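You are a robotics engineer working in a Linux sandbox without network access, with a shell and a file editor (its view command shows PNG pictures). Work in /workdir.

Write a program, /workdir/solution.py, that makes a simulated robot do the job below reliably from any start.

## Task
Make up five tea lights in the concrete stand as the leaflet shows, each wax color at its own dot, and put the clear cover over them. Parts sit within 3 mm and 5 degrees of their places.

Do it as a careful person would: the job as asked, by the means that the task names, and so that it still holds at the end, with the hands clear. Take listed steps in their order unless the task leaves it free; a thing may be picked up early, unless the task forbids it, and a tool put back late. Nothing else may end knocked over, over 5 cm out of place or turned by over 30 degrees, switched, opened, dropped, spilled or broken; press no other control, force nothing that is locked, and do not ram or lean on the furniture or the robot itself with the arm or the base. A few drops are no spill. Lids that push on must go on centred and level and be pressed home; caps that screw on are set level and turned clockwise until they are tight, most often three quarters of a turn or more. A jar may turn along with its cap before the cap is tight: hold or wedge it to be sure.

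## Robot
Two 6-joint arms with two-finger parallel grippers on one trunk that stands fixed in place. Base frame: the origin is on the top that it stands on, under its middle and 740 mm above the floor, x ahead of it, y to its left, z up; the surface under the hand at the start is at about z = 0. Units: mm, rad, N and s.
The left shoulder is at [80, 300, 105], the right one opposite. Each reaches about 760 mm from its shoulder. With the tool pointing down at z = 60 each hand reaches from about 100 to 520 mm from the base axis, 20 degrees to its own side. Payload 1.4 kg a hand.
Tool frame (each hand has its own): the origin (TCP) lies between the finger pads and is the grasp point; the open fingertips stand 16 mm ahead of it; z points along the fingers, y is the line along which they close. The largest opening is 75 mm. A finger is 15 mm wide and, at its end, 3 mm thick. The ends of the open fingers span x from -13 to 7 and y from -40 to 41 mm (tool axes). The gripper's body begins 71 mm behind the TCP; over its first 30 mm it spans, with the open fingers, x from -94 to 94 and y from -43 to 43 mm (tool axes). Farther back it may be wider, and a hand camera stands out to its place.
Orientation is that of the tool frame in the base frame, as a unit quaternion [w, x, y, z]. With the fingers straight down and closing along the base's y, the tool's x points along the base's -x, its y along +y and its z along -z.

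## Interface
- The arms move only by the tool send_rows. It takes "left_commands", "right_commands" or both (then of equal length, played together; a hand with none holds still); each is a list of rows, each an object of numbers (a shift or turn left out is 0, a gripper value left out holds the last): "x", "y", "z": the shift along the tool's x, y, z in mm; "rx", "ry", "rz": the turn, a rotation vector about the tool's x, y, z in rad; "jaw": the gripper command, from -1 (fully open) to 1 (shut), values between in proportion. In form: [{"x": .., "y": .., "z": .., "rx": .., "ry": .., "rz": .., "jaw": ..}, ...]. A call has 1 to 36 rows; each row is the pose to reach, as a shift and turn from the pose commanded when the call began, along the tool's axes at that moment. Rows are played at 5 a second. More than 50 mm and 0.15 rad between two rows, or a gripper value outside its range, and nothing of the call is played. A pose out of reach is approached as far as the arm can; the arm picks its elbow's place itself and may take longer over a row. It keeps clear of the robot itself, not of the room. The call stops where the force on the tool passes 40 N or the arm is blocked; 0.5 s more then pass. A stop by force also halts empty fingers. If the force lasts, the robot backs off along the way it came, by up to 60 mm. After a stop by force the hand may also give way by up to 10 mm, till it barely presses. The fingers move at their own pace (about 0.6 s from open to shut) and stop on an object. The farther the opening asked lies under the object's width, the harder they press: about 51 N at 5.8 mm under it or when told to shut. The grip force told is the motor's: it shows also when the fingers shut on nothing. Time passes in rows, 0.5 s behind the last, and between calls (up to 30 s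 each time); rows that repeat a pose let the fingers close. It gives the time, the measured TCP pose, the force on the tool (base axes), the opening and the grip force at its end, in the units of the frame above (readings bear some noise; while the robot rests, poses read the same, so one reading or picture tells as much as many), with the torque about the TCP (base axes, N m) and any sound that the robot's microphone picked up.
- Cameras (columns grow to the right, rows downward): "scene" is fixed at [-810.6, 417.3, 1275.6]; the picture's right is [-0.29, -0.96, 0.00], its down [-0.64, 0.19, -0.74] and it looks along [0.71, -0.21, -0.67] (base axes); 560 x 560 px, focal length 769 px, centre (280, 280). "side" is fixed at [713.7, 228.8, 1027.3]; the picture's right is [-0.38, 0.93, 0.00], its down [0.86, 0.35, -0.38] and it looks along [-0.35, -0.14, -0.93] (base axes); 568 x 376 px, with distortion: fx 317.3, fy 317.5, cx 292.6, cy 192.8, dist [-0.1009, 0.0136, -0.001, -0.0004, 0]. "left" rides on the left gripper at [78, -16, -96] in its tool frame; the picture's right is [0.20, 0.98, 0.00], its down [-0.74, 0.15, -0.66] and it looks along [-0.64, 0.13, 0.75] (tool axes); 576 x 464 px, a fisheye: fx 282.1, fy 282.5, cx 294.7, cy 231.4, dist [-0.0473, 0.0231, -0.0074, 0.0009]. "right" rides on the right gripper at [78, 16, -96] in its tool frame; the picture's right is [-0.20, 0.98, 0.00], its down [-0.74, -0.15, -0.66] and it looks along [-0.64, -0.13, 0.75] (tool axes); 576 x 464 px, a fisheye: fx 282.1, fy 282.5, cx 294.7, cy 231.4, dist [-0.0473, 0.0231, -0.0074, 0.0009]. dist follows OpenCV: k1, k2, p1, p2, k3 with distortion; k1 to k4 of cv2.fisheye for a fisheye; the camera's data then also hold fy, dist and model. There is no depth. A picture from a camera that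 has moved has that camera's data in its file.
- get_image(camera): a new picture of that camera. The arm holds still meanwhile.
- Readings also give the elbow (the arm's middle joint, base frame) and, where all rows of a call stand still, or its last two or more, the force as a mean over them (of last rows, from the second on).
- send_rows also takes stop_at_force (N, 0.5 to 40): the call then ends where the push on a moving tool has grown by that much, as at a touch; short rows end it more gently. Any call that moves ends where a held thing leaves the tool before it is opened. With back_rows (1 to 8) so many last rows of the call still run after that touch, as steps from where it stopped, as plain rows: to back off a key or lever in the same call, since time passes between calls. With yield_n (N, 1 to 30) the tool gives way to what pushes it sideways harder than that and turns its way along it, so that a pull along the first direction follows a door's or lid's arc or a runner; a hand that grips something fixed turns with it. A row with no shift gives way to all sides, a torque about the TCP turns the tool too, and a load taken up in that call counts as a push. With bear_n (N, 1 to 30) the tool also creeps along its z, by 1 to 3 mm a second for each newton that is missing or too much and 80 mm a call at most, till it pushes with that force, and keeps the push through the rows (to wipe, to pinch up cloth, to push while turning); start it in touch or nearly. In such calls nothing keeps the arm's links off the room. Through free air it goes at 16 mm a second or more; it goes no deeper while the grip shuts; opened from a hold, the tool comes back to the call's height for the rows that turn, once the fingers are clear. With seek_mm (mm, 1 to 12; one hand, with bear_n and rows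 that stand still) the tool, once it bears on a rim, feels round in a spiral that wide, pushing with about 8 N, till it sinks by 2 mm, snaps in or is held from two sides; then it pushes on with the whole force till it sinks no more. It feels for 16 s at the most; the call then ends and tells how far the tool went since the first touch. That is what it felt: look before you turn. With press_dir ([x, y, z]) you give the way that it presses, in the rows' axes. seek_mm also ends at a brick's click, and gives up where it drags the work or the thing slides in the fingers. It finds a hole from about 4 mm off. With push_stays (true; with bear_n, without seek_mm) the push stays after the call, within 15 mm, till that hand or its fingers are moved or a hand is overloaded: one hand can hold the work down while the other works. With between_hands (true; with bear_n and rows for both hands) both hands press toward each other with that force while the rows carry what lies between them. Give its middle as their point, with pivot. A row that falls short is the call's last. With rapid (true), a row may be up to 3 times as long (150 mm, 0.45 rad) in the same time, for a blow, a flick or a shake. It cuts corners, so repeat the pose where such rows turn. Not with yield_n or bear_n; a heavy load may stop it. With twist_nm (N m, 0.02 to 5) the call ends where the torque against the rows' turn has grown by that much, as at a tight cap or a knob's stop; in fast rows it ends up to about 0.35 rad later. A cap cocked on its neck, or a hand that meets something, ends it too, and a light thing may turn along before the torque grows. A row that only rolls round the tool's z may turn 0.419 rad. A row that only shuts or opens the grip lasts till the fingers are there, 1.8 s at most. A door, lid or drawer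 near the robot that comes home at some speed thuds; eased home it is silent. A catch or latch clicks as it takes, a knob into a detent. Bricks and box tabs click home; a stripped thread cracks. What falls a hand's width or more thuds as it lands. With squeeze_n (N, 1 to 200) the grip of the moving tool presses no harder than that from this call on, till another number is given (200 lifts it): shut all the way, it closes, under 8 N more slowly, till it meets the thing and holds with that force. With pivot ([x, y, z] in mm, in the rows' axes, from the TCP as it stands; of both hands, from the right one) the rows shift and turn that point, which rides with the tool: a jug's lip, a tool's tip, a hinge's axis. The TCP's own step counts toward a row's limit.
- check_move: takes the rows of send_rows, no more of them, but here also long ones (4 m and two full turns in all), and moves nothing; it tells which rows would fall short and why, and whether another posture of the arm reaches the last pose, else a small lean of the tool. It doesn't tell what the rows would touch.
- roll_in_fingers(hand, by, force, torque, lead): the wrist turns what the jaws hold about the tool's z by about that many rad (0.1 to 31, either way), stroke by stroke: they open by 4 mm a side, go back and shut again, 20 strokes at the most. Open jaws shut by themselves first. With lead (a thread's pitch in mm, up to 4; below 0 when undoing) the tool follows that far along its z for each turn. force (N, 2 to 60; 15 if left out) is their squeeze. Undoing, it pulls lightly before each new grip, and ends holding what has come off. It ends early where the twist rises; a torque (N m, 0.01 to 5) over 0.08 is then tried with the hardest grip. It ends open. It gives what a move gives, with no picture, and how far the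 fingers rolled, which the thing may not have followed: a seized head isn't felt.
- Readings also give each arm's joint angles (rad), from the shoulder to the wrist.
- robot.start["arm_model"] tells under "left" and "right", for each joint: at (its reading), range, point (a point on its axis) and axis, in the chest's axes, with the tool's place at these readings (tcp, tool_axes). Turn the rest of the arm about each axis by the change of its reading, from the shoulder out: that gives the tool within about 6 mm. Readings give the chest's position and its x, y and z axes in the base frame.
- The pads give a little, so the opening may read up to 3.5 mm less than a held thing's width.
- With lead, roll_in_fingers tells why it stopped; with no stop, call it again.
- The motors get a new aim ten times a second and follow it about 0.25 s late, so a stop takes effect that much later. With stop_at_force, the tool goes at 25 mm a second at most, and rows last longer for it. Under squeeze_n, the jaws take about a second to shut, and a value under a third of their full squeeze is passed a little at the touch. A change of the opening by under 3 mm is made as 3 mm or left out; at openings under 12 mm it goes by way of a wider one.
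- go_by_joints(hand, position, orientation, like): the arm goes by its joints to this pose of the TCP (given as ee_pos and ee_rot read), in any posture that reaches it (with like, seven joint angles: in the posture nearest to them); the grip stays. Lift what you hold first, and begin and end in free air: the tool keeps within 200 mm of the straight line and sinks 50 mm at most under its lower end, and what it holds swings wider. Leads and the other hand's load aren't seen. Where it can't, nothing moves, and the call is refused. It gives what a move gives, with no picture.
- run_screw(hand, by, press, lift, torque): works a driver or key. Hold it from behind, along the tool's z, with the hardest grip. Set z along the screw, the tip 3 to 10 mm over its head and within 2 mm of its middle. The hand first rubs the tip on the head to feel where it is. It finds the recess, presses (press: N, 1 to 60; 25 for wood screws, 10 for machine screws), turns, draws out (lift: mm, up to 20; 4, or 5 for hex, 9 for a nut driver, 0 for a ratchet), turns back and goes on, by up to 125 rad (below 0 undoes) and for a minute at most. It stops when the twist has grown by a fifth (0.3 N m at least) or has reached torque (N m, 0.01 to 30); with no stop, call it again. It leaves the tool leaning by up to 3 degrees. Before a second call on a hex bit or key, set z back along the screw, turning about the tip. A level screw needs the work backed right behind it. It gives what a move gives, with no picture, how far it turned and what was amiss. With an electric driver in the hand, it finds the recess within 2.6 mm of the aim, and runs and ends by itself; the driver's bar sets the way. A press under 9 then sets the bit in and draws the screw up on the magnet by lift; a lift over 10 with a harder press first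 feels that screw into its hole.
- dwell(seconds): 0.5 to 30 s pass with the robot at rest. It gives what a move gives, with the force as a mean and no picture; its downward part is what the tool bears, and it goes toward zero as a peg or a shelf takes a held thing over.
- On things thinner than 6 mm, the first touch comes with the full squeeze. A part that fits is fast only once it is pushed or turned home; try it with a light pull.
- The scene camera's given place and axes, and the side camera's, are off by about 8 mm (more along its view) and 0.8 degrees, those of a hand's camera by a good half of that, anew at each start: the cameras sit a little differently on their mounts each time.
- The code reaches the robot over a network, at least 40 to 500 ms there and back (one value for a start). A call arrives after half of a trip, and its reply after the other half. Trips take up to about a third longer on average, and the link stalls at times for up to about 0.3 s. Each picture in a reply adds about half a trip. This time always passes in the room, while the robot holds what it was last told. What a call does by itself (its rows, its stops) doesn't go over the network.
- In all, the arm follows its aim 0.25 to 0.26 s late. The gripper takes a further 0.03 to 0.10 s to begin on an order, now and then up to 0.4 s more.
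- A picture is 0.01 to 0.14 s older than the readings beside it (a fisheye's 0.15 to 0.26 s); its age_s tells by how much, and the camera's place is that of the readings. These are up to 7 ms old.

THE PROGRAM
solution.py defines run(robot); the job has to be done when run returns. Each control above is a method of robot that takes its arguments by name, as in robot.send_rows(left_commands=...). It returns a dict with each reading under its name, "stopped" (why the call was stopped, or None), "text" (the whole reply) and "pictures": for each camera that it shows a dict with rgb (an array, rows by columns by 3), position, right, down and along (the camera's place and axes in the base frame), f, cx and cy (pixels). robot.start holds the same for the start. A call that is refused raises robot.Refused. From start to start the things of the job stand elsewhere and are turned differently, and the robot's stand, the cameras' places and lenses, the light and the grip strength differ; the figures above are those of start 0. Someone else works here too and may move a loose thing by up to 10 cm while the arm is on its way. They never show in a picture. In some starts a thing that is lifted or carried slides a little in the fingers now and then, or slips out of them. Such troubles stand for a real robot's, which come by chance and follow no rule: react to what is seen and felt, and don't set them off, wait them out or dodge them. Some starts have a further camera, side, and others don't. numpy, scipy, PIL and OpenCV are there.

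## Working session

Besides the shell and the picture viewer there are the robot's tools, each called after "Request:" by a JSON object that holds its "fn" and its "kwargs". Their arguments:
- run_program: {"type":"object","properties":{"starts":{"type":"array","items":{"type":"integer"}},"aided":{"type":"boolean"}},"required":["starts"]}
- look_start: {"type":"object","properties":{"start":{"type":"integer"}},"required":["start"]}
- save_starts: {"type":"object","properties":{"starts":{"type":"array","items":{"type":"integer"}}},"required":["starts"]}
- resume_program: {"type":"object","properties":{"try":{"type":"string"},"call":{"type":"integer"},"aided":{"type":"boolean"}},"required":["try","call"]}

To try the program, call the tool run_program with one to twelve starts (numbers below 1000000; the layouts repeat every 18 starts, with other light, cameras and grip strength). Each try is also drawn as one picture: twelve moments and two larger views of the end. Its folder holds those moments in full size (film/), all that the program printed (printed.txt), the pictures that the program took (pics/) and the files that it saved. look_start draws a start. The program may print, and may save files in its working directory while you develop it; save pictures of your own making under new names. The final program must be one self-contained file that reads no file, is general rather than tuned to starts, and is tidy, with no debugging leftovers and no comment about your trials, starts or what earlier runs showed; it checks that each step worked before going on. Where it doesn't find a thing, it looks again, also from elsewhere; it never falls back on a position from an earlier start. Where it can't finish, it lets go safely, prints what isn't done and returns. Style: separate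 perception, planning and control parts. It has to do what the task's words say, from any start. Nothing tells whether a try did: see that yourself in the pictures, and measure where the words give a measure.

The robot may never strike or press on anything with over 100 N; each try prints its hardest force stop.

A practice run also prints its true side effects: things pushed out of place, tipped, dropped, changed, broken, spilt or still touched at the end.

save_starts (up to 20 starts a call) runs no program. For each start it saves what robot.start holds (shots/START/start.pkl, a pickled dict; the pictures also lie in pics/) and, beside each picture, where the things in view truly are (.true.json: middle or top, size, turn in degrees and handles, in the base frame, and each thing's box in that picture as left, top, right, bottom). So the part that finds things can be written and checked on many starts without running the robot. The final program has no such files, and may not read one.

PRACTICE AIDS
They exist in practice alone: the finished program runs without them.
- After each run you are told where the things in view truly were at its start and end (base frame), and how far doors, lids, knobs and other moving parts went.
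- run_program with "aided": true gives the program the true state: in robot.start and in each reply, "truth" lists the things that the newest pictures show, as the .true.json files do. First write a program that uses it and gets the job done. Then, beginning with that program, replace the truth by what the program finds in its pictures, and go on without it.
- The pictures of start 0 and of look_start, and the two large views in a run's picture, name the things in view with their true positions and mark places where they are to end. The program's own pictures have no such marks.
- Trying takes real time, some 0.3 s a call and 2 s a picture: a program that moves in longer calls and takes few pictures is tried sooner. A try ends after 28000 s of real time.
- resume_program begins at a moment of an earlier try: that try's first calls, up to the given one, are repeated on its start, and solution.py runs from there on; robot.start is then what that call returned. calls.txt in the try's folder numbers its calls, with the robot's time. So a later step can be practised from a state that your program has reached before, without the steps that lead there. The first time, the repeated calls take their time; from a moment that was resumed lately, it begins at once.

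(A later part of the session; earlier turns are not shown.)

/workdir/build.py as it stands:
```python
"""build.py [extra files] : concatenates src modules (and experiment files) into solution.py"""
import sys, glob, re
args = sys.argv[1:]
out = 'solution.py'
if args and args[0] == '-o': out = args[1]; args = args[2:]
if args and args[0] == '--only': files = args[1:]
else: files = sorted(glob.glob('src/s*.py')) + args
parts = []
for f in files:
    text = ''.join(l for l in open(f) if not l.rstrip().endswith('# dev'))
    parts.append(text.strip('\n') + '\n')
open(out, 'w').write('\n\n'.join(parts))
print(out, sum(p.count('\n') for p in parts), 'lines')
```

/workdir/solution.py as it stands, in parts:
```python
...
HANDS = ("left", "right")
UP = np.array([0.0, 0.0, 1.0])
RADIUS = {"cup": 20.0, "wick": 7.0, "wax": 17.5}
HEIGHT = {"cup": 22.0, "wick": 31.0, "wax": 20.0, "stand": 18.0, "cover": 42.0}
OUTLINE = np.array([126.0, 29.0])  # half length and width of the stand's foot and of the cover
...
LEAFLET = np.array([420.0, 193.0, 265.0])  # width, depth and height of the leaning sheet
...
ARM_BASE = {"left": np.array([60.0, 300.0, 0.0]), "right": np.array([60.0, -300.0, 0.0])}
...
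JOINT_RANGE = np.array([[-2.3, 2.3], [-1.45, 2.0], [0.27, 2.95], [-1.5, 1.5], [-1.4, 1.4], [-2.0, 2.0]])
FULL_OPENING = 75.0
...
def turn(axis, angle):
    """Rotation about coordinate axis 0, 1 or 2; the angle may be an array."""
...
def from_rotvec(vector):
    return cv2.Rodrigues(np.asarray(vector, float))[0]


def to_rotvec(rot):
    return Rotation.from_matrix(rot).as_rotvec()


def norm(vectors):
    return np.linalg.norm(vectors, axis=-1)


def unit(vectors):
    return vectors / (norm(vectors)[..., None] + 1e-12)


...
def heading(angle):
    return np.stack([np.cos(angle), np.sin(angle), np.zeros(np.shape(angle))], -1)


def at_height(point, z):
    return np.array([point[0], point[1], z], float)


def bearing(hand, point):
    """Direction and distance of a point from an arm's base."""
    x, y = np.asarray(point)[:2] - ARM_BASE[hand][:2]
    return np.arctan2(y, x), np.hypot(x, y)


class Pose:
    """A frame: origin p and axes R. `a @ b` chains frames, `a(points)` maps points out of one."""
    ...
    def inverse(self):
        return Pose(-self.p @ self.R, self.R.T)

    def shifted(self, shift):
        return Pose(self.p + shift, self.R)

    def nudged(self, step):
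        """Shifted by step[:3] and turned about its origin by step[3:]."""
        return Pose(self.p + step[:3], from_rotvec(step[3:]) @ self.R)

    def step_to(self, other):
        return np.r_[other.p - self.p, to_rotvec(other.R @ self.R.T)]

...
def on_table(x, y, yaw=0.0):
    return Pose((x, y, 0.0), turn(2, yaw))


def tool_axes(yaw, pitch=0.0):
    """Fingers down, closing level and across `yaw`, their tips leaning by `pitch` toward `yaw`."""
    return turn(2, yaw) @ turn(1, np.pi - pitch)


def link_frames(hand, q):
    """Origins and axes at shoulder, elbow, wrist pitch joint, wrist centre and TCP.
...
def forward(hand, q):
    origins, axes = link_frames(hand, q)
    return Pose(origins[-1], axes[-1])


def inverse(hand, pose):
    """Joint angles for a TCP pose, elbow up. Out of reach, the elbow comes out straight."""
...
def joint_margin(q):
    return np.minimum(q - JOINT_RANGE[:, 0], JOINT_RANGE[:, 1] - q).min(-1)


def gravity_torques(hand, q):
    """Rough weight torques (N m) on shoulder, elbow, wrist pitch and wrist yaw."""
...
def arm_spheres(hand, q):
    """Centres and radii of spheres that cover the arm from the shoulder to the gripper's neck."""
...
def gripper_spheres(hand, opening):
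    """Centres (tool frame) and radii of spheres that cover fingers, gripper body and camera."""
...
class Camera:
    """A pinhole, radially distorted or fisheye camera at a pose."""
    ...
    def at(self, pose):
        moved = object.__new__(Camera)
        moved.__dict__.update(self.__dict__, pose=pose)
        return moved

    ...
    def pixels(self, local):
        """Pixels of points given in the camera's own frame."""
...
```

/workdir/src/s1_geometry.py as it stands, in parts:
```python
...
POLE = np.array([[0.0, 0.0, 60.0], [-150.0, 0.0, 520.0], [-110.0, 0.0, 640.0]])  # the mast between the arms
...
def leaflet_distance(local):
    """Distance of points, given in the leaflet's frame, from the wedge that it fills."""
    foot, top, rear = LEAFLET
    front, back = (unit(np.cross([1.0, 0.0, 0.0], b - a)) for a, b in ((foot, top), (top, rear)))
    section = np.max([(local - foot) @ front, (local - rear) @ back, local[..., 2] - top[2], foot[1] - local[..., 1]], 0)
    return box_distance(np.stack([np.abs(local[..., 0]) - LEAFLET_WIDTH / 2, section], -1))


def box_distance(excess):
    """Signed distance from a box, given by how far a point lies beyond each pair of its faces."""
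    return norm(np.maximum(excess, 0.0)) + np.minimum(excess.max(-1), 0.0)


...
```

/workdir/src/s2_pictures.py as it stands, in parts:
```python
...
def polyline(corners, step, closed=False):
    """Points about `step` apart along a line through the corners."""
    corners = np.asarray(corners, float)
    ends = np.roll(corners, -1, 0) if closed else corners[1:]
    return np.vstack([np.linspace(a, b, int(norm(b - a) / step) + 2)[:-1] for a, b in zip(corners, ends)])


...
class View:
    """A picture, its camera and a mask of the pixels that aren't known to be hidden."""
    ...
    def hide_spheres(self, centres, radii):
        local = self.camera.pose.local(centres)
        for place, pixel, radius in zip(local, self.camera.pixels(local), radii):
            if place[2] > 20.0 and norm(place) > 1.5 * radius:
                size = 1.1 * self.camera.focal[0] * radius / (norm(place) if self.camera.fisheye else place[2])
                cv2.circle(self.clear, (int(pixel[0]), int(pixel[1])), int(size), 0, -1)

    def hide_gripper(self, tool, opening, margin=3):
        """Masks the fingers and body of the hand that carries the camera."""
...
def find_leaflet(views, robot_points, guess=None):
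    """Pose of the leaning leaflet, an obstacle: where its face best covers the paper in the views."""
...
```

```bash
cd /workdir && cat > src/s3_estimate.py <<'E'
from s2_pictures import *  # dev
# ======================================================================================
# Perception, part 2: where the hands and the things truly are
# ======================================================================================

# An arm's errors, in this order: joint offsets, sag per N m of weight, play of the base joint,
# the camera's seat on the gripper, and joint errors that pass as the arm moves on.
OFFSET, SAG, PLAY, SEAT, PASSING = slice(0, 6), slice(6, 10), slice(10, 11), slice(11, 17), slice(17, 23)
USUAL_ERRORS = np.radians(np.r_[np.zeros(6), 0.03, 0.15, 1.0, 1.0, 0.18, np.zeros(12)])
ERROR_SPREAD = np.r_[np.radians([0.5, 1.0, 1.2, 1.5, 1.5, 1.5, 0.1, 0.15, 0.5, 0.5, 0.08]), 4.0, 4.0, 4.0,
                     np.radians([0.4, 0.4, 0.4, 0.1, 0.06, 0.08, 0.15, 0.15, 0.12])]


@dataclass(eq=False)
class Thing:
    """A part of the job. Its place is kept by the estimate; `foot` is the height it stands at."""
    kind: str
    state: np.ndarray
    estimate: object = field(repr=False)
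    foot: float = 0.0
    colour: np.ndarray = None
    sightings: list = field(default_factory=list)
    misses: int = 0

    @property
    def pose(self):
        x, y, yaw = self.estimate.mean[self.state]
        return on_table(x, y, yaw).shifted(self.foot * UP)

    @property
    def place(self):
        return self.pose.p


class Estimate:
    """Extended Kalman filter over both arms' errors and the places of things, fed by hand cameras."""

    def __init__(self, readings, cameras):
        self.mean = np.tile(USUAL_ERRORS, 2)
        self.covariance = np.diag(np.tile(ERROR_SPREAD, 2) ** 2)
        self.errors = {hand: np.arange(len(USUAL_ERRORS)) + k * len(USUAL_ERRORS) for k, hand in enumerate(HANDS)}
        self.lenses = cameras
        self.mounts = {hand: readings[hand].inverse() @ cameras[hand].pose for hand in HANDS}
        self.q = {hand: inverse(hand, readings[hand]) for hand in HANDS}
        self.slack = dict.fromkeys(HANDS, 0.0)

    def follow(self, hand, reading):
        """Takes a new reading of the TCP; what was known of the passing errors fades with the move."""
        q = inverse(hand, reading)
        change = q - self.q[hand]
        self.q[hand] = q
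        self.slack[hand] = np.clip(self.slack[hand] + change[0] / USUAL_ERRORS[PLAY][0], -1.0, 1.0)
        kept = np.exp(-np.abs(change) / 0.05 - norm(change) / 0.5)
        passing = self.errors[hand][PASSING]
        self.mean[passing] *= kept
        self.covariance[passing] *= kept[:, None]
        self.covariance[:, passing] *= kept
        self.covariance[passing, passing] += (1 - kept**2) * ERROR_SPREAD[PASSING] ** 2

    def _joint_errors(self, hand, q, slack, errors):
        total = errors[..., OFFSET] + errors[..., PASSING]
        total[..., 1:5] += errors[..., SAG] * gravity_torques(hand, q)
        total[..., :1] -= errors[..., PLAY] * slack
        return total

    def joints(self, hand):
        q = self.q[hand]
        return q + self._joint_errors(hand, q, self.slack[hand], self.mean[self.errors[hand]])

    def tool(self, hand):
        return forward(hand, self.joints(hand))

    def seat(self, hand):
        """The camera's pose in the tool frame."""
        return self.mounts[hand].nudged(self.mean[self.errors[hand][SEAT]])

    def camera(self, hand):
        return self.lenses[hand].at(self.tool(hand) @ self.seat(hand))

    def reading_for(self, hand, pose):
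        """What the arm will read when the TCP is truly at the pose."""
        wanted, errors = inverse(hand, pose), self.mean[self.errors[hand]]
        slack = np.clip(self.slack[hand] + (wanted[0] - self.joints(hand)[0]) / 3e-4, -1.0, 1.0)
        q = wanted
        for _ in range(2):
            q = wanted - self._joint_errors(hand, q, slack, errors)
        return forward(hand, q)

    def add(self, kind, pose, spread=40.0):
        size = len(self.mean)
        self.mean = np.r_[self.mean, pose.p[:2], pose.yaw]
        self.covariance = np.pad(self.covariance, (0, 3))
        thing = Thing(kind, np.arange(size, size + 3), self, pose.p[2])
        self.loosen(thing, spread)
        return thing

    def loosen(self, thing, spread, pose=None):
        """Allows for a thing having moved, to about `pose` if that is given."""
        if pose is not None:
            self.mean[thing.state] = *pose.p[:2], pose.yaw
        self.covariance[thing.state, thing.state] += np.array([spread, spread, spread / 150.0]) ** 2

    def _pixels(self, hand, points, states):
        """Pixels of a thing's points, for a batch of arm errors followed by the thing's x, y and yaw."""
        errors, places = states[:, :-3], states[:, -3:]
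        q = self.q[hand]
        origins, axes = link_frames(hand, q + self._joint_errors(hand, q, self.slack[hand], errors))
        world = points @ turn(2, places[:, 2]).transpose(0, 2, 1) + places[:, None] * [1, 1, 0]
        in_tool = (world - origins[-1][:, None]) @ axes[-1]
        mount, seats = self.mounts[hand], errors[:, SEAT]
        local = (in_tool - mount.p - seats[:, None, :3]) @ (Rotation.from_rotvec(seats[:, 3:]).as_matrix() @ mount.R)
        return self.lenses[hand].pixels(local).reshape(len(states), -1)

    def sight(self, hand, thing, points, pixels, noise, gate):
        """Takes in the pixels at which a thing's points show, unless they are over `gate` deviations off.

        Returns whether they were taken in.
        """
        used = np.r_[self.errors[hand], thing.state]
        points, prior = np.asarray(points) + thing.foot * UP, self.mean[used]
        state = prior
        for _ in range(3):
            batch = self._pixels(hand, points, state + 1e-5 * np.eye(len(used) + 1, len(used), -1))
            slopes = (batch[1:] - batch[0]).T / 1e-5
            surprise = np.ravel(pixels) - batch[0] - slopes @ (prior - state)
            shared = self.covariance[:, used] @ slopes.T
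            weights = np.linalg.inv(slopes @ shared[used] + noise**2 * np.eye(len(surprise)))
            state = prior + shared[used] @ weights @ surprise
        if surprise @ weights @ surprise > gate**2 + len(surprise):
            return False
        self._correct(shared, weights, surprise)
        return True

    def measure_seat(self, hand, step, information):
        """Takes in a measured correction of the camera's pose in the tool frame."""
        used = self.errors[hand][SEAT]
        shared = self.covariance[:, used].copy()
        self._correct(shared, np.linalg.inv(shared[used] + np.linalg.inv(information)), step)

    def _correct(self, shared, weights, surprise):
        gain = shared @ weights
        self.mean += gain @ surprise
        self.covariance -= gain @ shared.T
        self.covariance = (self.covariance + self.covariance.T) / 2
E
cat > src/s6_planning.py <<'E'
from s3_estimate import *  # dev
# ======================================================================================
# Planning: clearances, routes, viewpoints and grasps
# ======================================================================================

TRAVEL_GAP = 12.0


def robot_spheres(hand, q, opening=FULL_OPENING):
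    """Centres and radii of spheres that cover a whole arm with its hand and its column."""
    arm, hand_shape = arm_spheres(hand, q), gripper_spheres(hand, opening)
    column = ARM_BASE[hand] + np.outer([30.0, 70.0, 105.0], UP)
    return np.vstack([arm[0], forward(hand, q)(hand_shape[0]), column]), np.r_[arm[1], hand_shape[1], 40.0, 40.0, 48.0]


def sphere_gaps(centres, radii, others, other_radii):
    return (norm(centres[..., None, :] - others) - other_radii).min(-1) - radii


class Space:
    """What one arm has to keep clear of, with the opening and the load that it has."""

    def __init__(self, hand, leaflet, things, other_arm, opening, load=None):
        self.hand, self.leaflet, self.other_arm = hand, leaflet, other_arm
        self.solids = [(thing.kind, thing.pose) for thing in things]
        self.centres, self.radii = gripper_spheres(hand, opening)
        if load is not None:
            self.centres, self.radii = np.vstack([self.centres, load[0]]), np.r_[self.radii, load[1]]

    def gaps(self, poses):
        """The least room left at each TCP pose; far below zero where the arm doesn't reach it."""
        q = np.array([inverse(self.hand, pose) for pose in poses])
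        arm, arm_radii = arm_spheres(self.hand, q)
        gripper = np.array([pose(self.centres) for pose in poses])
        centres, radii = np.concatenate([arm, gripper], 1), np.r_[arm_radii, self.radii]
        beside = self.leaflet.local(centres)
        wall = LEAFLET[2, 1] + 25.0 - beside[..., 1] - 0.08 * np.abs(beside[..., 0])
        gaps = [centres[..., 2], leaflet_distance(beside) - 12.0, wall]
        for kind, pose in self.solids:
            local = pose.local(centres)
            above = local[..., 2:] - HEIGHT[kind]
            if kind in RADIUS:
                radius = 2.5 if kind == "wick" else RADIUS[kind] + 0.5
                gaps.append(box_distance(np.concatenate([norm(local[..., :2])[..., None] - radius, above], -1)))
            else:
                gaps.append(box_distance(np.concatenate([np.abs(local[..., :2]) - OUTLINE, above], -1)))
        least = (np.min(gaps, 0) - radii).min(1)
        mast = polyline(POLE, 30.0)
        fixed = np.vstack([mast, [0.0, 0.0, 25.0]]), np.r_[np.full(len(mast), 40.0), 58.0]
        least = np.minimum(least, sphere_gaps(centres, radii, *fixed).min(1))
        least = np.minimum(least, sphere_gaps(centres, radii, *self.other_arm).min(1) - 20.0)
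        column = ARM_BASE[self.hand] + np.outer([30.0, 70.0, 105.0], UP)
        least = np.minimum(least, sphere_gaps(gripper, self.radii, column, np.array([42.0, 42.0, 52.0])).min(1))
        own = norm(gripper[:, :, None] - arm[:, None, :8]) - arm_radii[:8] - self.radii[:, None]
        least = np.minimum(least, own.min((1, 2)))
        return np.where(joint_margin(q) > 0.0, least, -1000.0)


def sweep(hand, start, goal, step=30.0):
    """Poses that lead from start to goal round the arm's base, each within a row of the last."""
    (turn_from, out_from), (turn_to, out_to) = bearing(hand, start.p), bearing(hand, goal.p)
    axes = turn(2, -turn_from) @ start.R
    spin = to_rotvec(turn(2, -turn_to) @ goal.R @ axes.T)
    if abs(inverse(hand, goal)[5] - inverse(hand, start)[5]) > 0.8 * np.pi and \
            (spin @ axes[:, 2]) * (inverse(hand, goal)[5] - inverse(hand, start)[5]) < 0:
        spin -= 2 * np.pi * unit(spin)
    swing = turn_to - turn_from
    length = norm(np.array([swing * max(out_from, out_to), out_to - out_from, goal.p[2] - start.p[2]]))
    count = int(max(length / step, (abs(swing) + norm(spin)) / 0.135)) + 1
    poses = []
    for share in np.arange(1, count + 1) / count:
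        angle = turn_from + share * swing
        place = ARM_BASE[hand] + (out_from + share * (out_to - out_from)) * heading(angle)
        height = start.p[2] + share * (goal.p[2] - start.p[2])
        poses.append(Pose(at_height(place, height), turn(2, angle) @ from_rotvec(share * spin) @ axes))
    return poses


def drawn_in(hand, pose, height, reach=np.inf):
    """The pose at another height, moved toward the arm's base till it is within reach."""
    angle, out = bearing(hand, pose.p)
    for distance in np.arange(min(out, reach), min(out, 200.0) - 1.0, -5.0):
        moved = Pose(at_height(ARM_BASE[hand] + distance * heading(angle), height), pose.R)
        if inverse(hand, moved)[2] > JOINT_RANGE[2, 0] + 0.15:
            break
    return moved


def route(space, start, goal, step=30.0):
    """Poses of a clear way from start to goal, as low and direct as there is one, or None."""
    hand = space.hand
    ends = np.maximum(space.gaps([start, goal]), -60.0)
    top = max(start.p[2], goal.p[2])
    ways = [[goal]] + [[drawn_in(hand, start, top + rise, reach), drawn_in(hand, goal, top + rise, reach), goal]
                       for rise in (0.0, 25.0, 60.0, 110.0, 170.0) for reach in (np.inf, 380.0, 260.0)]
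    best, best_spare = None, -TRAVEL_GAP / 2
    for stops in ways:
        poses = []
        for origin, stop in zip([start] + stops, stops):
            if norm(origin.step_to(stop)) > 1e-3:
                poses += sweep(hand, origin, stop, step)
        poses = poses or [goal]
        places = np.array([pose.p for pose in poses])
        needed = np.minimum(ends[0] + 0.15 * norm(places - start.p), ends[1] + 0.15 * norm(places - goal.p))
        spare = (space.gaps(poses) - np.minimum(needed - 1.0, TRAVEL_GAP)).min()
        if spare >= 0.0:
            return poses
        if spare > best_spare:
            best, best_spare = poses, spare
    return best


def stance(hand, angle, out, height, pitch=0.0, roll=0.0):
    """A TCP pose by its bearing from the arm's base, its lean outward and its turn from there."""
    return Pose(ARM_BASE[hand] + out * heading(angle) + height * UP, tool_axes(angle + roll, pitch))


def survey_poses(hand, shift=0.0):
    """Viewpoints that cover an arm's share of the table, near to far; `shift` gives other ones."""
    inward = -1.0 if hand == "left" else 1.0
    rings = [(215.0, 165.0, -0.3, 0.8, 0.45), (370.0, 140.0, 0.0, 0.55, -0.5), (530.0, 115.0, 0.42, 0.42, 0.0)]
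    poses = []
    for k, (out, height, pitch, step, roll) in enumerate(rings):
        angles = np.arange(1.9 - 0.4 * k - shift * step, -1.3 if hand == "left" else -0.45, -step)
        for n, angle in list(enumerate(angles))[::1 if k % 2 else -1]:
            poses.append(stance(hand, inward * angle, out, height, pitch, roll * (-1) ** n))
    return poses


def rest_pose(space):
    """A folded posture that leaves the middle of the table to the other arm."""
    outward = 1.0 if space.hand == "left" else -1.0
    poses = [stance(space.hand, outward * angle, 200.0, 230.0, -0.25) for angle in np.arange(0.7, -1.0, -0.1)]
    gaps = space.gaps(poses)
    return poses[np.argmax(np.minimum(gaps, 25.0))]
E
cat > src/s7_control.py <<'E'
from s6_planning import *  # dev
# ======================================================================================
# Control: one arm's moves and grip
# ======================================================================================


class Setback(Exception):
    """A step didn't work."""


def read_pose(reply, hand):
    w, x, y, z = reply[hand + "_ee_rot"]
    return Pose(reply[hand + "_ee_pos"], Rotation.from_quat([x, y, z, w]).as_matrix())


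class Arm:
    """Moves one hand to true poses, through the estimate of its errors."""

    def __init__(self, robot, hand, estimate):
        self.robot, self.hand, self.estimate = robot, hand, estimate
        self.reply = robot.start
        self.aim = self.reading

    @property
    def reading(self):
        return read_pose(self.reply, self.hand)

    @property
    def tool(self):
        return self.estimate.tool(self.hand)

    @property
    def opening(self):
        return max(self.reply[self.hand + "_opening"], 0.0)

    @property
    def force(self):
        return np.array(self.reply[self.hand + "_wrist_force"])

    def play(self, aims, opening=None, **options):
        """Sends poses, in the readings' terms, as rows. Returns why the call was stopped, if it was."""
        for first in range(0, len(aims), 36):
            rows = []
            for aim in aims[first:first + 36]:
                step = self.aim.inverse() @ aim
                rows.append(dict(zip(("x", "y", "z", "rx", "ry", "rz"), np.r_[step.p, to_rotvec(step.R)].tolist())))
                if opening is not None:
                    rows[-1]["jaw"] = float(1.0 - 2.0 * opening / FULL_OPENING)
            self.reply = self.robot.send_rows(**{self.hand + "_commands": rows}, **options)
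            self.estimate.follow(self.hand, self.reading)
            self.aim = self.reading if self.reply["stopped"] else aim
            if self.reply["stopped"]:
                return self.reply["stopped"]
        return None

    def travel(self, poses, opening=None):
        """Follows a route through free air."""
        lag = self.reading.step_to(self.aim)
        if norm(lag[:3]) > 3.0 or norm(lag[3:]) > 0.02:
            self.aim = self.reading
        aims = [self.aim]
        for pose in poses:
            aims += self._between(aims[-1], aims[-1].step_to(self.estimate.reading_for(self.hand, pose)), 48.0)
        stopped = self.play(aims[1:] + aims[-1:], opening)
        if stopped:
            raise Setback(f"the {self.hand} arm was stopped on its way ({stopped})")

    def glide(self, pose, step=8.0, gain=1.0, **options):
        """Moves straight toward a pose near by. Returns why it was stopped, if it was."""
        change = gain * self.reading.step_to(self.estimate.reading_for(self.hand, pose))
        aims = self._between(self.aim, change, step)
        return self.play(aims + aims[-1:], **options)

    def settle(self, pose, within=0.4):
        """Corrects the hand's pose till the readings put it within so many mm of the one asked."""
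        goal = self.estimate.reading_for(self.hand, pose)
        for _ in range(6):
            miss = self.reading.step_to(goal)
            if norm(miss[:3]) < within and norm(miss[3:]) < 0.02 * within + 0.003:
                break
            aims = self._between(self.aim, miss * [0.85, 0.85, 0.85, 0.6, 0.6, 0.6], 8.0)
            if self.play(aims + aims[-1:]):
                break

    def grip(self, opening, squeeze=200.0, rows=2):
        self.play([self.aim] * rows, opening, squeeze_n=squeeze)
        return self.opening

    @staticmethod
    def _between(start, change, step):
        count = int(max(norm(change[:3]) / step, norm(change[3:]) / 0.145)) + 1
        return [start.nudged(change * (k + 1) / count) for k in range(count)]
E
cat > exp/rec.py <<'E'
import pickle, time
class Recorder:
    """dev only: records replies (without pixels) next to the pictures that the runner saves"""
    def __init__(s, robot): s._r = robot; s.start = robot.start; s.Refused = robot.Refused; s.log = []; s.tag = ''
    def __getattr__(s, name):
        f = getattr(s._r, name)
        def call(**k):
            t = time.time(); r = f(**k)
            slim = {n: v for n, v in r.items() if n not in ('pictures', 'text')}
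            slim['pictures'] = {c: {n: v for n, v in p.items() if n != 'rgb'} for c, p in r.get('pictures', {}).items()}
            s.log.append(dict(name=name, args=k, reply=slim, tag=s.tag, t=t, dt=time.time() - t, text=r.get('text', '') if r.get('stopped') or name == 'check_move' else '')); return r
        return call
    def save(s): pickle.dump((s.start, s.log), open('rec.pkl', 'wb'))
E
cat > exp/e4.py <<'E'
def run(robot):
    robot = Recorder(robot); start = robot.start
    try:
        readings = {h: read_pose(start, h) for h in HANDS}
        est = Estimate(readings, {h: Camera(start['pictures'][h]) for h in HANDS})
        arms = {h: Arm(robot, h, est) for h in HANDS}
        views = []
        for n, p in start['pictures'].items():
            v = View(p, est.camera(n) if n in HANDS else Camera(p))
            for h in HANDS:
                if h == n: v.hide_gripper(est.tool(h), 75, 12)
                else: c, r = robot_spheres(h, est.joints(h)); v.hide_spheres(c, r + 8)
            views.append(v)
        leaflet, sc = find_leaflet(views, np.vstack([robot_spheres(h, est.joints(h))[0] for h in HANDS]))
        def space(h):
            o = HANDS[1 - HANDS.index(h)]; return Space(h, leaflet, [], robot_spheres(o, est.joints(o)), 75)
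        def go(h, T):
            w = route(space(h), arms[h].tool, T)
            if w: arms[h].travel(w)
            return w is not None
        out = [go('right', rest_pose(space('right')))]
        for h in HANDS:
            for T in survey_poses(h):
                if space(h).gaps([T])[0] > 25 and go(h, T): robot.get_image(camera=h); out.append(1)
                else: out.append(0)
            out.append(go(h, rest_pose(space(h))))
        print(out)
    finally: robot.save()
E
python build.py --only src/s1*.py src/s2*.py src/s3*.py src/s6*.py src/s7*.py exp/rec.py exp/e4.py
cat > fake.py <<'E'
"""kinematic stand-in for the robot: checks row limits, no physics"""
import pickle, numpy as np
from scipy.spatial.transform import Rotation as Ro
class Fake:
    class Refused(Exception): pass
    def __init__(s, n):
        s.start = pickle.load(open(f'/workdir/shots/{n}/start.pkl', 'rb')); s.r = dict(s.start, stopped=None); s.rows = 0; s.calls = 0
    def send_rows(s, **k):
        h = 'left' if 'left_commands' in k else 'right'; q = s.r[h + '_ee_rot']; R = Ro.from_quat([*q[1:], q[0]]); p = np.array(s.r[h + '_ee_pos']); last = (np.zeros(3), Ro.identity())
        for row in k[h + '_commands']:
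            d = np.array([row[a] for a in 'xyz']); w = Ro.from_rotvec([row['r' + a] for a in 'xyz'])
            assert np.linalg.norm(d - last[0]) <= 50 and (w * last[1].inv()).magnitude() <= .15; last = d, w; s.rows += 1
        q = (R * w).as_quat(); s.calls += 1; s.r = dict(s.r); s.r[h + '_ee_pos'] = list(p + R.apply(d)); s.r[h + '_ee_rot'] = [q[3], *q[:3]]; return s.r
    def get_image(s, camera): return s.r
E
cd tmp && python - <<'E'
import sys,time; sys.path.insert(0,'..')
from fake import Fake
import solution
for n in range(18):
    f=Fake(n); t=time.time(); print(n,end=' '); solution.run(f); print('   ',f.rows,f.calls,round(time.time()-t,1))
E
```

```text
solution.py 804 lines
0 [False, 0, 0, 0, 0, 0, 0, 0, 0, 0, 0, 1, 1, 1, 1, 0, 0, False, 0, 0, 0, 0, 0, 0, 0, 0, 0, 0, 0, False]
    47 4 1.8
1 [False, 0, 0, 0, 0, 0, 0, 0, 0, 0, 0, 1, 1, 1, 1, 1, 0, False, 0, 0, 0, 0, 0, 0, 0, 0, 0, 0, 0, False]
    57 5 1.8
2 [False, 0, 0, 0, 0, 0, 0, 0, 0, 0, 0, 1, 1, 1, 1, 0, 0, False, 0, 0, 0, 0, 0, 0, 0, 0, 0, 0, 0, False]
    48 4 1.7
3 [False, 0, 0, 0, 0, 0, 0, 0, 0, 0, 0, 1, 1, 0, 0, 1, 0, False, 0, 0, 0, 0, 0, 0, 0, 1, 0, 0, 0, False]
    63 4 1.8
4 [False, 0, 0, 0, 0, 0, 0, 0, 0, 0, 0, 1, 1, 1, 1, 1, 0, False, 0, 0, 0, 0, 0, 0, 0, 0, 0, 0, 0, False]
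    57 5 1.7
5 [False, 0, 0, 0, 0, 0, 0, 0, 0, 0, 0, 1, 1, 1, 0, 0, 0, False, 0, 0, 0, 0, 0, 0, 0, 0, 0, 0, 0, False]
    39 3 1.7
6 [False, 0, 0, 0, 0, 0, 0, 0, 0, 0, 0, 1, 1, 1, 1, 1, 0, False, 0, 0, 0, 0, 0, 0, 0, 0, 0, 0, 0, False]
    57 5 1.6
7 [False, 0, 0, 0, 0, 0, 0, 0, 0, 0, 0, 1, 1, 1, 1, 1, 0, False, 0, 0, 0, 0, 0, 0, 0, 0, 0, 0, 0, False]
    57 5 1.6
8 [False, 0, 0, 0, 0, 0, 0, 0, 0, 0, 0, 1, 1, 1, 1, 1, 0, False, 0, 0, 0, 0, 0, 0, 0, 0, 0, 0, 0, False]
    57 5 1.6
9 [False, 0, 0, 0, 0, 0, 0, 0, 0, 0, 0, 1, 1, 1, 1, 1, 0, False, 0, 0, 0, 0, 0, 0, 0, 0, 0, 0, 0, False]
    57 5 1.6
10 [False, 0, 0, 0, 0, 0, 0, 0, 0, 0, 0, 1, 1, 1, 1, 0, 0, False, 0, 0, 0, 0, 0, 0, 0, 0, 0, 0, 0, False]
    47 4 1.6
11 [False, 0, 0, 0, 0, 0, 0, 0, 0, 0, 0, 1, 1, 1, 1, 1, 0, False, 0, 0, 0, 0, 0, 0, 0, 0, 0, 0, 0, False]
    56 5 1.6
12 [False, 0, 0, 0, 0, 0, 0, 0, 0, 0, 0, 1, 1, 1, 1, 0, 0, False, 0, 0, 0, 0, 0, 0, 0, 0, 0, 0, 0, False]
    48 4 1.6
13 [False, 0, 0, 0, 0, 0, 0, 0, 0, 0, 0, 1, 1, 0, 0, 1, 0, False, 0, 0, 0, 0, 0, 0, 0, 1, 0, 0, 0, False]
    64 4 1.6
14 [False, 0, 0, 0, 0, 0, 0, 0, 0, 0, 0, 1, 1, 1, 1, 1, 0, False, 0, 0, 0, 0, 0, 0, 0, 0, 0, 0, 0, False]
    57 5 1.6
15 [False, 0, 0, 0, 0, 0, 0, 0, 0, 0, 0, 1, 1, 1, 1, 0, 0, False, 0, 0, 0, 0, 0, 0, 0, 0, 0, 0, 0, False]
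    47 4 1.6
16 [False, 0, 0, 0, 0, 0, 0, 0, 0, 0, 0, 1, 1, 1, 1, 1, 0, False, 0, 0, 0, 0, 0, 0, 0, 1, 0, 0, 0, False]
    66 6 1.7
17 [False, 0, 0, 0, 0, 0, 0, 0, 0, 0, 0, 1, 1, 1, 1, 0, 0, False, 0, 0, 0, 0, 0, 0, 0, 0, 0, 0, 0, False]
    47 4 1.6
```

```bash
cd /workdir && cat > tmp/k1.py <<'E'
import sys; sys.path.insert(0,'src')
from s6_planning import *
for roll in (0,1.57):
  print('roll',roll)
  for z in (25,60,90,120,160,200,250):
    row=[]
    for r in (90,130,170,210,260,320,380,430,470,510,560,620):
        ok=[p for p in range(-60,80,1) if joint_margin(inverse('left',stance('left',0,r,z,np.radians(p),roll)))>0]
        row.append(f'{r}:{ok[0]}..{ok[-1]}' if ok else f'{r}:-')
    print(z,' '.join(row))
E
python tmp/k1.py
```

```text
roll 0
25 90:-60..35 130:-59..44 170:-49..48 210:-41..50 260:-32..56 320:-23..66 380:-13..79 430:-5..79 470:2..79 510:11..79 560:22..79 620:36..79
60 90:-56..39 130:-46..47 170:-38..56 210:-32..60 260:-25..63 320:-17..71 380:-9..79 430:-1..79 470:6..79 510:14..79 560:25..79 620:38..79
90 90:-34..43 130:-31..51 170:-28..59 210:-24..69 260:-19..70 320:-12..77 380:-4..79 430:3..79 470:9..79 510:17..79 560:28..79 620:41..79
120 90:-10..46 130:-16..55 170:-16..63 210:-15..73 260:-12..77 320:-6..79 380:0..79 430:7..79 470:13..79 510:21..79 560:31..79 620:44..79
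160 90:15..46 130:3..61 170:-1..69 210:-3..78 260:-2..79 320:2..79 380:7..79 430:13..79 470:19..79 510:26..79 560:36..79 620:48..79
200 90:30..46 130:18..63 170:12..75 210:9..79 260:8..79 320:10..79 380:14..79 430:19..79 470:25..79 510:32..79 560:41..79 620:53..79
250 90:43..46 130:33..63 170:26..79 210:22..79 260:20..79 320:20..79 380:24..79 430:28..79 470:33..79 510:40..79 560:49..79 620:60..79
roll 1.57
25 90:-60..27 130:-60..31 170:-60..36 210:-60..40 260:-60..44 320:-60..48 380:-60..52 430:-56..55 470:-42..46 510:- 560:- 620:-
60 90:-60..27 130:-60..31 170:-60..36 210:-60..40 260:-60..44 320:-60..48 380:-58..52 430:-49..48 470:-27..29 510:- 560:- 620:-
90 90:-60..17 130:-60..31 170:-60..36 210:-60..40 260:-60..44 320:-58..48 380:-51..48 430:-37..35 470:- 510:- 560:- 620:-
120 90:- 130:-28..18 170:-44..30 210:-49..38 260:-51..42 320:-49..43 380:-39..35 430:- 470:- 510:- 560:- 620:-
160 90:- 130:- 170:- 210:-16..13 260:-25..20 320:-20..15 380:- 430:- 470:- 510:- 560:- 620:-
200 90:- 130:- 170:- 210:- 260:- 320:- 380:- 430:- 470:- 510:- 560:- 620:-
250 90:- 130:- 170:- 210:- 260:- 320:- 380:- 430:- 470:- 510:- 560:- 620:-
```

```bash
cd /workdir && python - <<'E'
s=open('src/s6_planning.py').read()
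a=s.index('def drawn_in'); b=s.index('def route')
s=s[:a]+'''def raised(hand, pose, height, reach=np.inf):
    """The pose at another height and within `reach` of the base, leant outward as far as the joints need."""
    angle, out = bearing(hand, pose.p)
    place = at_height(ARM_BASE[hand] + min(out, reach) * heading(angle), height)
    for lean in np.arange(0.0, 0.8, 0.04):
        moved = Pose(place, from_rotvec(lean * heading(angle - np.pi / 2)) @ pose.R)
        if joint_margin(inverse(hand, moved)) > 0.02:
            break
    return moved


'''+s[b:]
s=s.replace('drawn_in(','raised(')
a=s.index('def stance')
s=s[:a]+'''def stance(hand, angle, out, height, pitch=0.0, roll=0.0):
    """A TCP pose by its bearing from the arm's base, its lean outward and its roll."""
    return Pose(ARM_BASE[hand] + out * heading(angle) + height * UP, tool_axes(angle, pitch) @ turn(2, roll))


def survey_poses(hand, shift=0.0):
    """Viewpoints that cover an arm's share of the table, near to far; `shift` gives other ones."""
    inward = -1.0 if hand == "left" else 1.0
    rings = [(215.0, 115.0, -0.2, 0.8, 0.4), (340.0, 125.0, 0.06, 0.6, -0.6), (430.0, 150.0, 0.27, 0.5, 0.3),
             (520.0, 170.0, 0.55, 0.5, 0.0)]
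    poses = []
    for k, (out, height, pitch, step, roll) in enumerate(rings):
        angles = np.arange(1.9 - 0.3 * k - shift * step, -1.25 if hand == "left" else -0.45, -step)
        for n, angle in list(enumerate(angles))[::1 if k % 2 else -1]:
            poses.append(stance(hand, inward * angle, out, height, pitch, roll * (-1) ** n))
    return poses


def rest_pose(space):
    """A folded posture that leaves the middle of the table to the other arm."""
    outward = 1.0 if space.hand == "left" else -1.0
    poses = [stance(space.hand, outward * angle, 200.0, 170.0, 0.08) for angle in np.arange(0.7, -1.0, -0.1)]
    gaps = space.gaps(poses)
    return poses[np.argmax(np.minimum(gaps, 25.0))]
'''
open('src/s6_planning.py','w').write(s)
E
python build.py --only src/s1*.py src/s2*.py src/s3*.py src/s6*.py src/s7*.py exp/rec.py exp/e4.py
cd tmp && python - <<'E'
import sys,time; sys.path.insert(0,'..')
from fake import Fake
import solution
for n in range(18):
    f=Fake(n); t=time.time(); print(n,end=' '); solution.run(f); print('   ',f.rows,f.calls,round(time.time()-t,1))
E
```

```text
solution.py 806 lines
0 [True, 1, 1, 1, 0, 0, 1, 1, 1, 1, 1, 1, 1, 1, 1, 0, 0, 1, 1, 1, 1, True, 1, 1, 0, 0, 1, 1, 0, 0, 0, 1, 1, 1, 1, 0, True]
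    289 27 1.7
1 [True, 1, 1, 1, 0, 0, 1, 1, 1, 1, 1, 1, 1, 1, 1, 0, 0, 1, 1, 1, 1, True, 1, 1, 0, 0, 1, 1, 0, 0, 1, 1, 1, 1, 1, 0, True]
    296 28 1.7
2 [True, 1, 1, 1, 0, 0, 1, 1, 1, 1, 1, 1, 1, 1, 1, 0, 0, 1, 1, 1, 1, True, 0, 1, 0, 0, 1, 0, 0, 0, 0, 1, 1, 1, 0, 0, True]
    262 24 1.6
3 [True, 1, 1, 1, 0, 0, 1, 1, 1, 1, 1, 1, 1, 1, 1, 1, 1, 1, 1, 1, 1, True, 1, 1, 0, 0, 1, 1, 1, 1, 1, 1, 1, 1, 1, 1, True]
    369 33 1.7
4 [True, 1, 1, 1, 0, 0, 1, 1, 1, 1, 1, 1, 1, 1, 1, 1, 1, 1, 1, 1, 1, True, 1, 1, 0, 0, 1, 0, 0, 0, 0, 1, 1, 1, 0, 0, True]
    298 27 1.6
5 [True, 1, 1, 1, 0, 0, 1, 1, 1, 1, 1, 1, 1, 1, 1, 0, 0, 0, 1, 1, 1, True, 0, 1, 0, 0, 1, 0, 0, 0, 0, 1, 1, 1, 0, 0, True]
    258 23 1.6
6 [True, 1, 1, 1, 0, 0, 1, 1, 1, 1, 1, 1, 1, 1, 1, 0, 0, 1, 1, 1, 1, True, 0, 1, 0, 0, 1, 1, 0, 0, 0, 1, 1, 1, 0, 0, True]
    277 25 1.6
7 [True, 1, 1, 1, 0, 0, 1, 1, 1, 1, 1, 1, 1, 1, 1, 1, 1, 1, 1, 1, 1, True, 0, 1, 0, 0, 1, 0, 0, 0, 0, 1, 1, 1, 0, 0, True]
    286 26 1.7
8 [True, 1, 1, 1, 0, 0, 1, 1, 1, 1, 1, 1, 1, 1, 1, 0, 0, 1, 1, 1, 1, True, 0, 1, 0, 0, 1, 1, 0, 0, 0, 1, 1, 1, 1, 0, True]
    281 26 1.6
9 [True, 1, 1, 1, 0, 0, 1, 1, 1, 1, 1, 1, 1, 1, 1, 1, 1, 1, 1, 1, 1, True, 1, 1, 0, 0, 1, 0, 0, 0, 0, 1, 1, 1, 0, 0, True]
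    294 27 1.7
10 [True, 1, 1, 1, 0, 0, 1, 1, 1, 1, 1, 1, 1, 1, 1, 1, 1, 1, 1, 1, 1, True, 0, 1, 0, 0, 1, 0, 0, 0, 0, 1, 1, 1, 0, 0, True]
    288 26 1.6
11 [True, 1, 1, 1, 0, 0, 1, 1, 1, 1, 1, 1, 1, 1, 1, 0, 0, 1, 1, 1, 1, True, 0, 1, 0, 0, 1, 1, 0, 0, 1, 1, 1, 1, 1, 0, True]
    291 27 1.6
12 [True, 1, 1, 1, 0, 0, 1, 1, 1, 1, 1, 1, 1, 1, 1, 0, 0, 1, 1, 1, 1, True, 0, 1, 0, 0, 1, 0, 0, 0, 0, 1, 1, 1, 0, 0, True]
    262 24 1.6
13 [True, 1, 1, 1, 0, 0, 1, 1, 1, 1, 1, 1, 1, 1, 1, 1, 1, 1, 1, 1, 1, True, 1, 1, 0, 0, 1, 1, 1, 1, 1, 1, 1, 1, 1, 1, True]
    369 33 1.7
14 [True, 1, 1, 1, 0, 0, 1, 1, 1, 1, 1, 1, 1, 1, 1, 1, 0, 1, 1, 1, 1, True, 1, 1, 0, 0, 1, 1, 0, 0, 0, 1, 1, 1, 0, 0, True]
    306 27 1.6
15 [True, 1, 1, 1, 0, 0, 0, 1, 1, 1, 1, 1, 1, 1, 1, 0, 0, 1, 1, 1, 1, True, 0, 1, 0, 0, 1, 0, 0, 0, 0, 1, 1, 1, 0, 0, True]
    245 23 1.6
16 [True, 1, 1, 1, 0, 0, 1, 1, 1, 1, 1, 1, 1, 1, 1, 1, 1, 1, 1, 1, 1, True, 1, 1, 0, 0, 1, 1, 1, 1, 1, 1, 1, 1, 1, 1, True]
    369 33 1.6
17 [True, 1, 1, 0, 0, 0, 0, 1, 1, 1, 1, 1, 1, 1, 1, 0, 0, 1, 1, 1, 1, True, 0, 1, 0, 0, 1, 0, 0, 0, 0, 1, 1, 1, 0, 0, True]
    231 22 1.4
```

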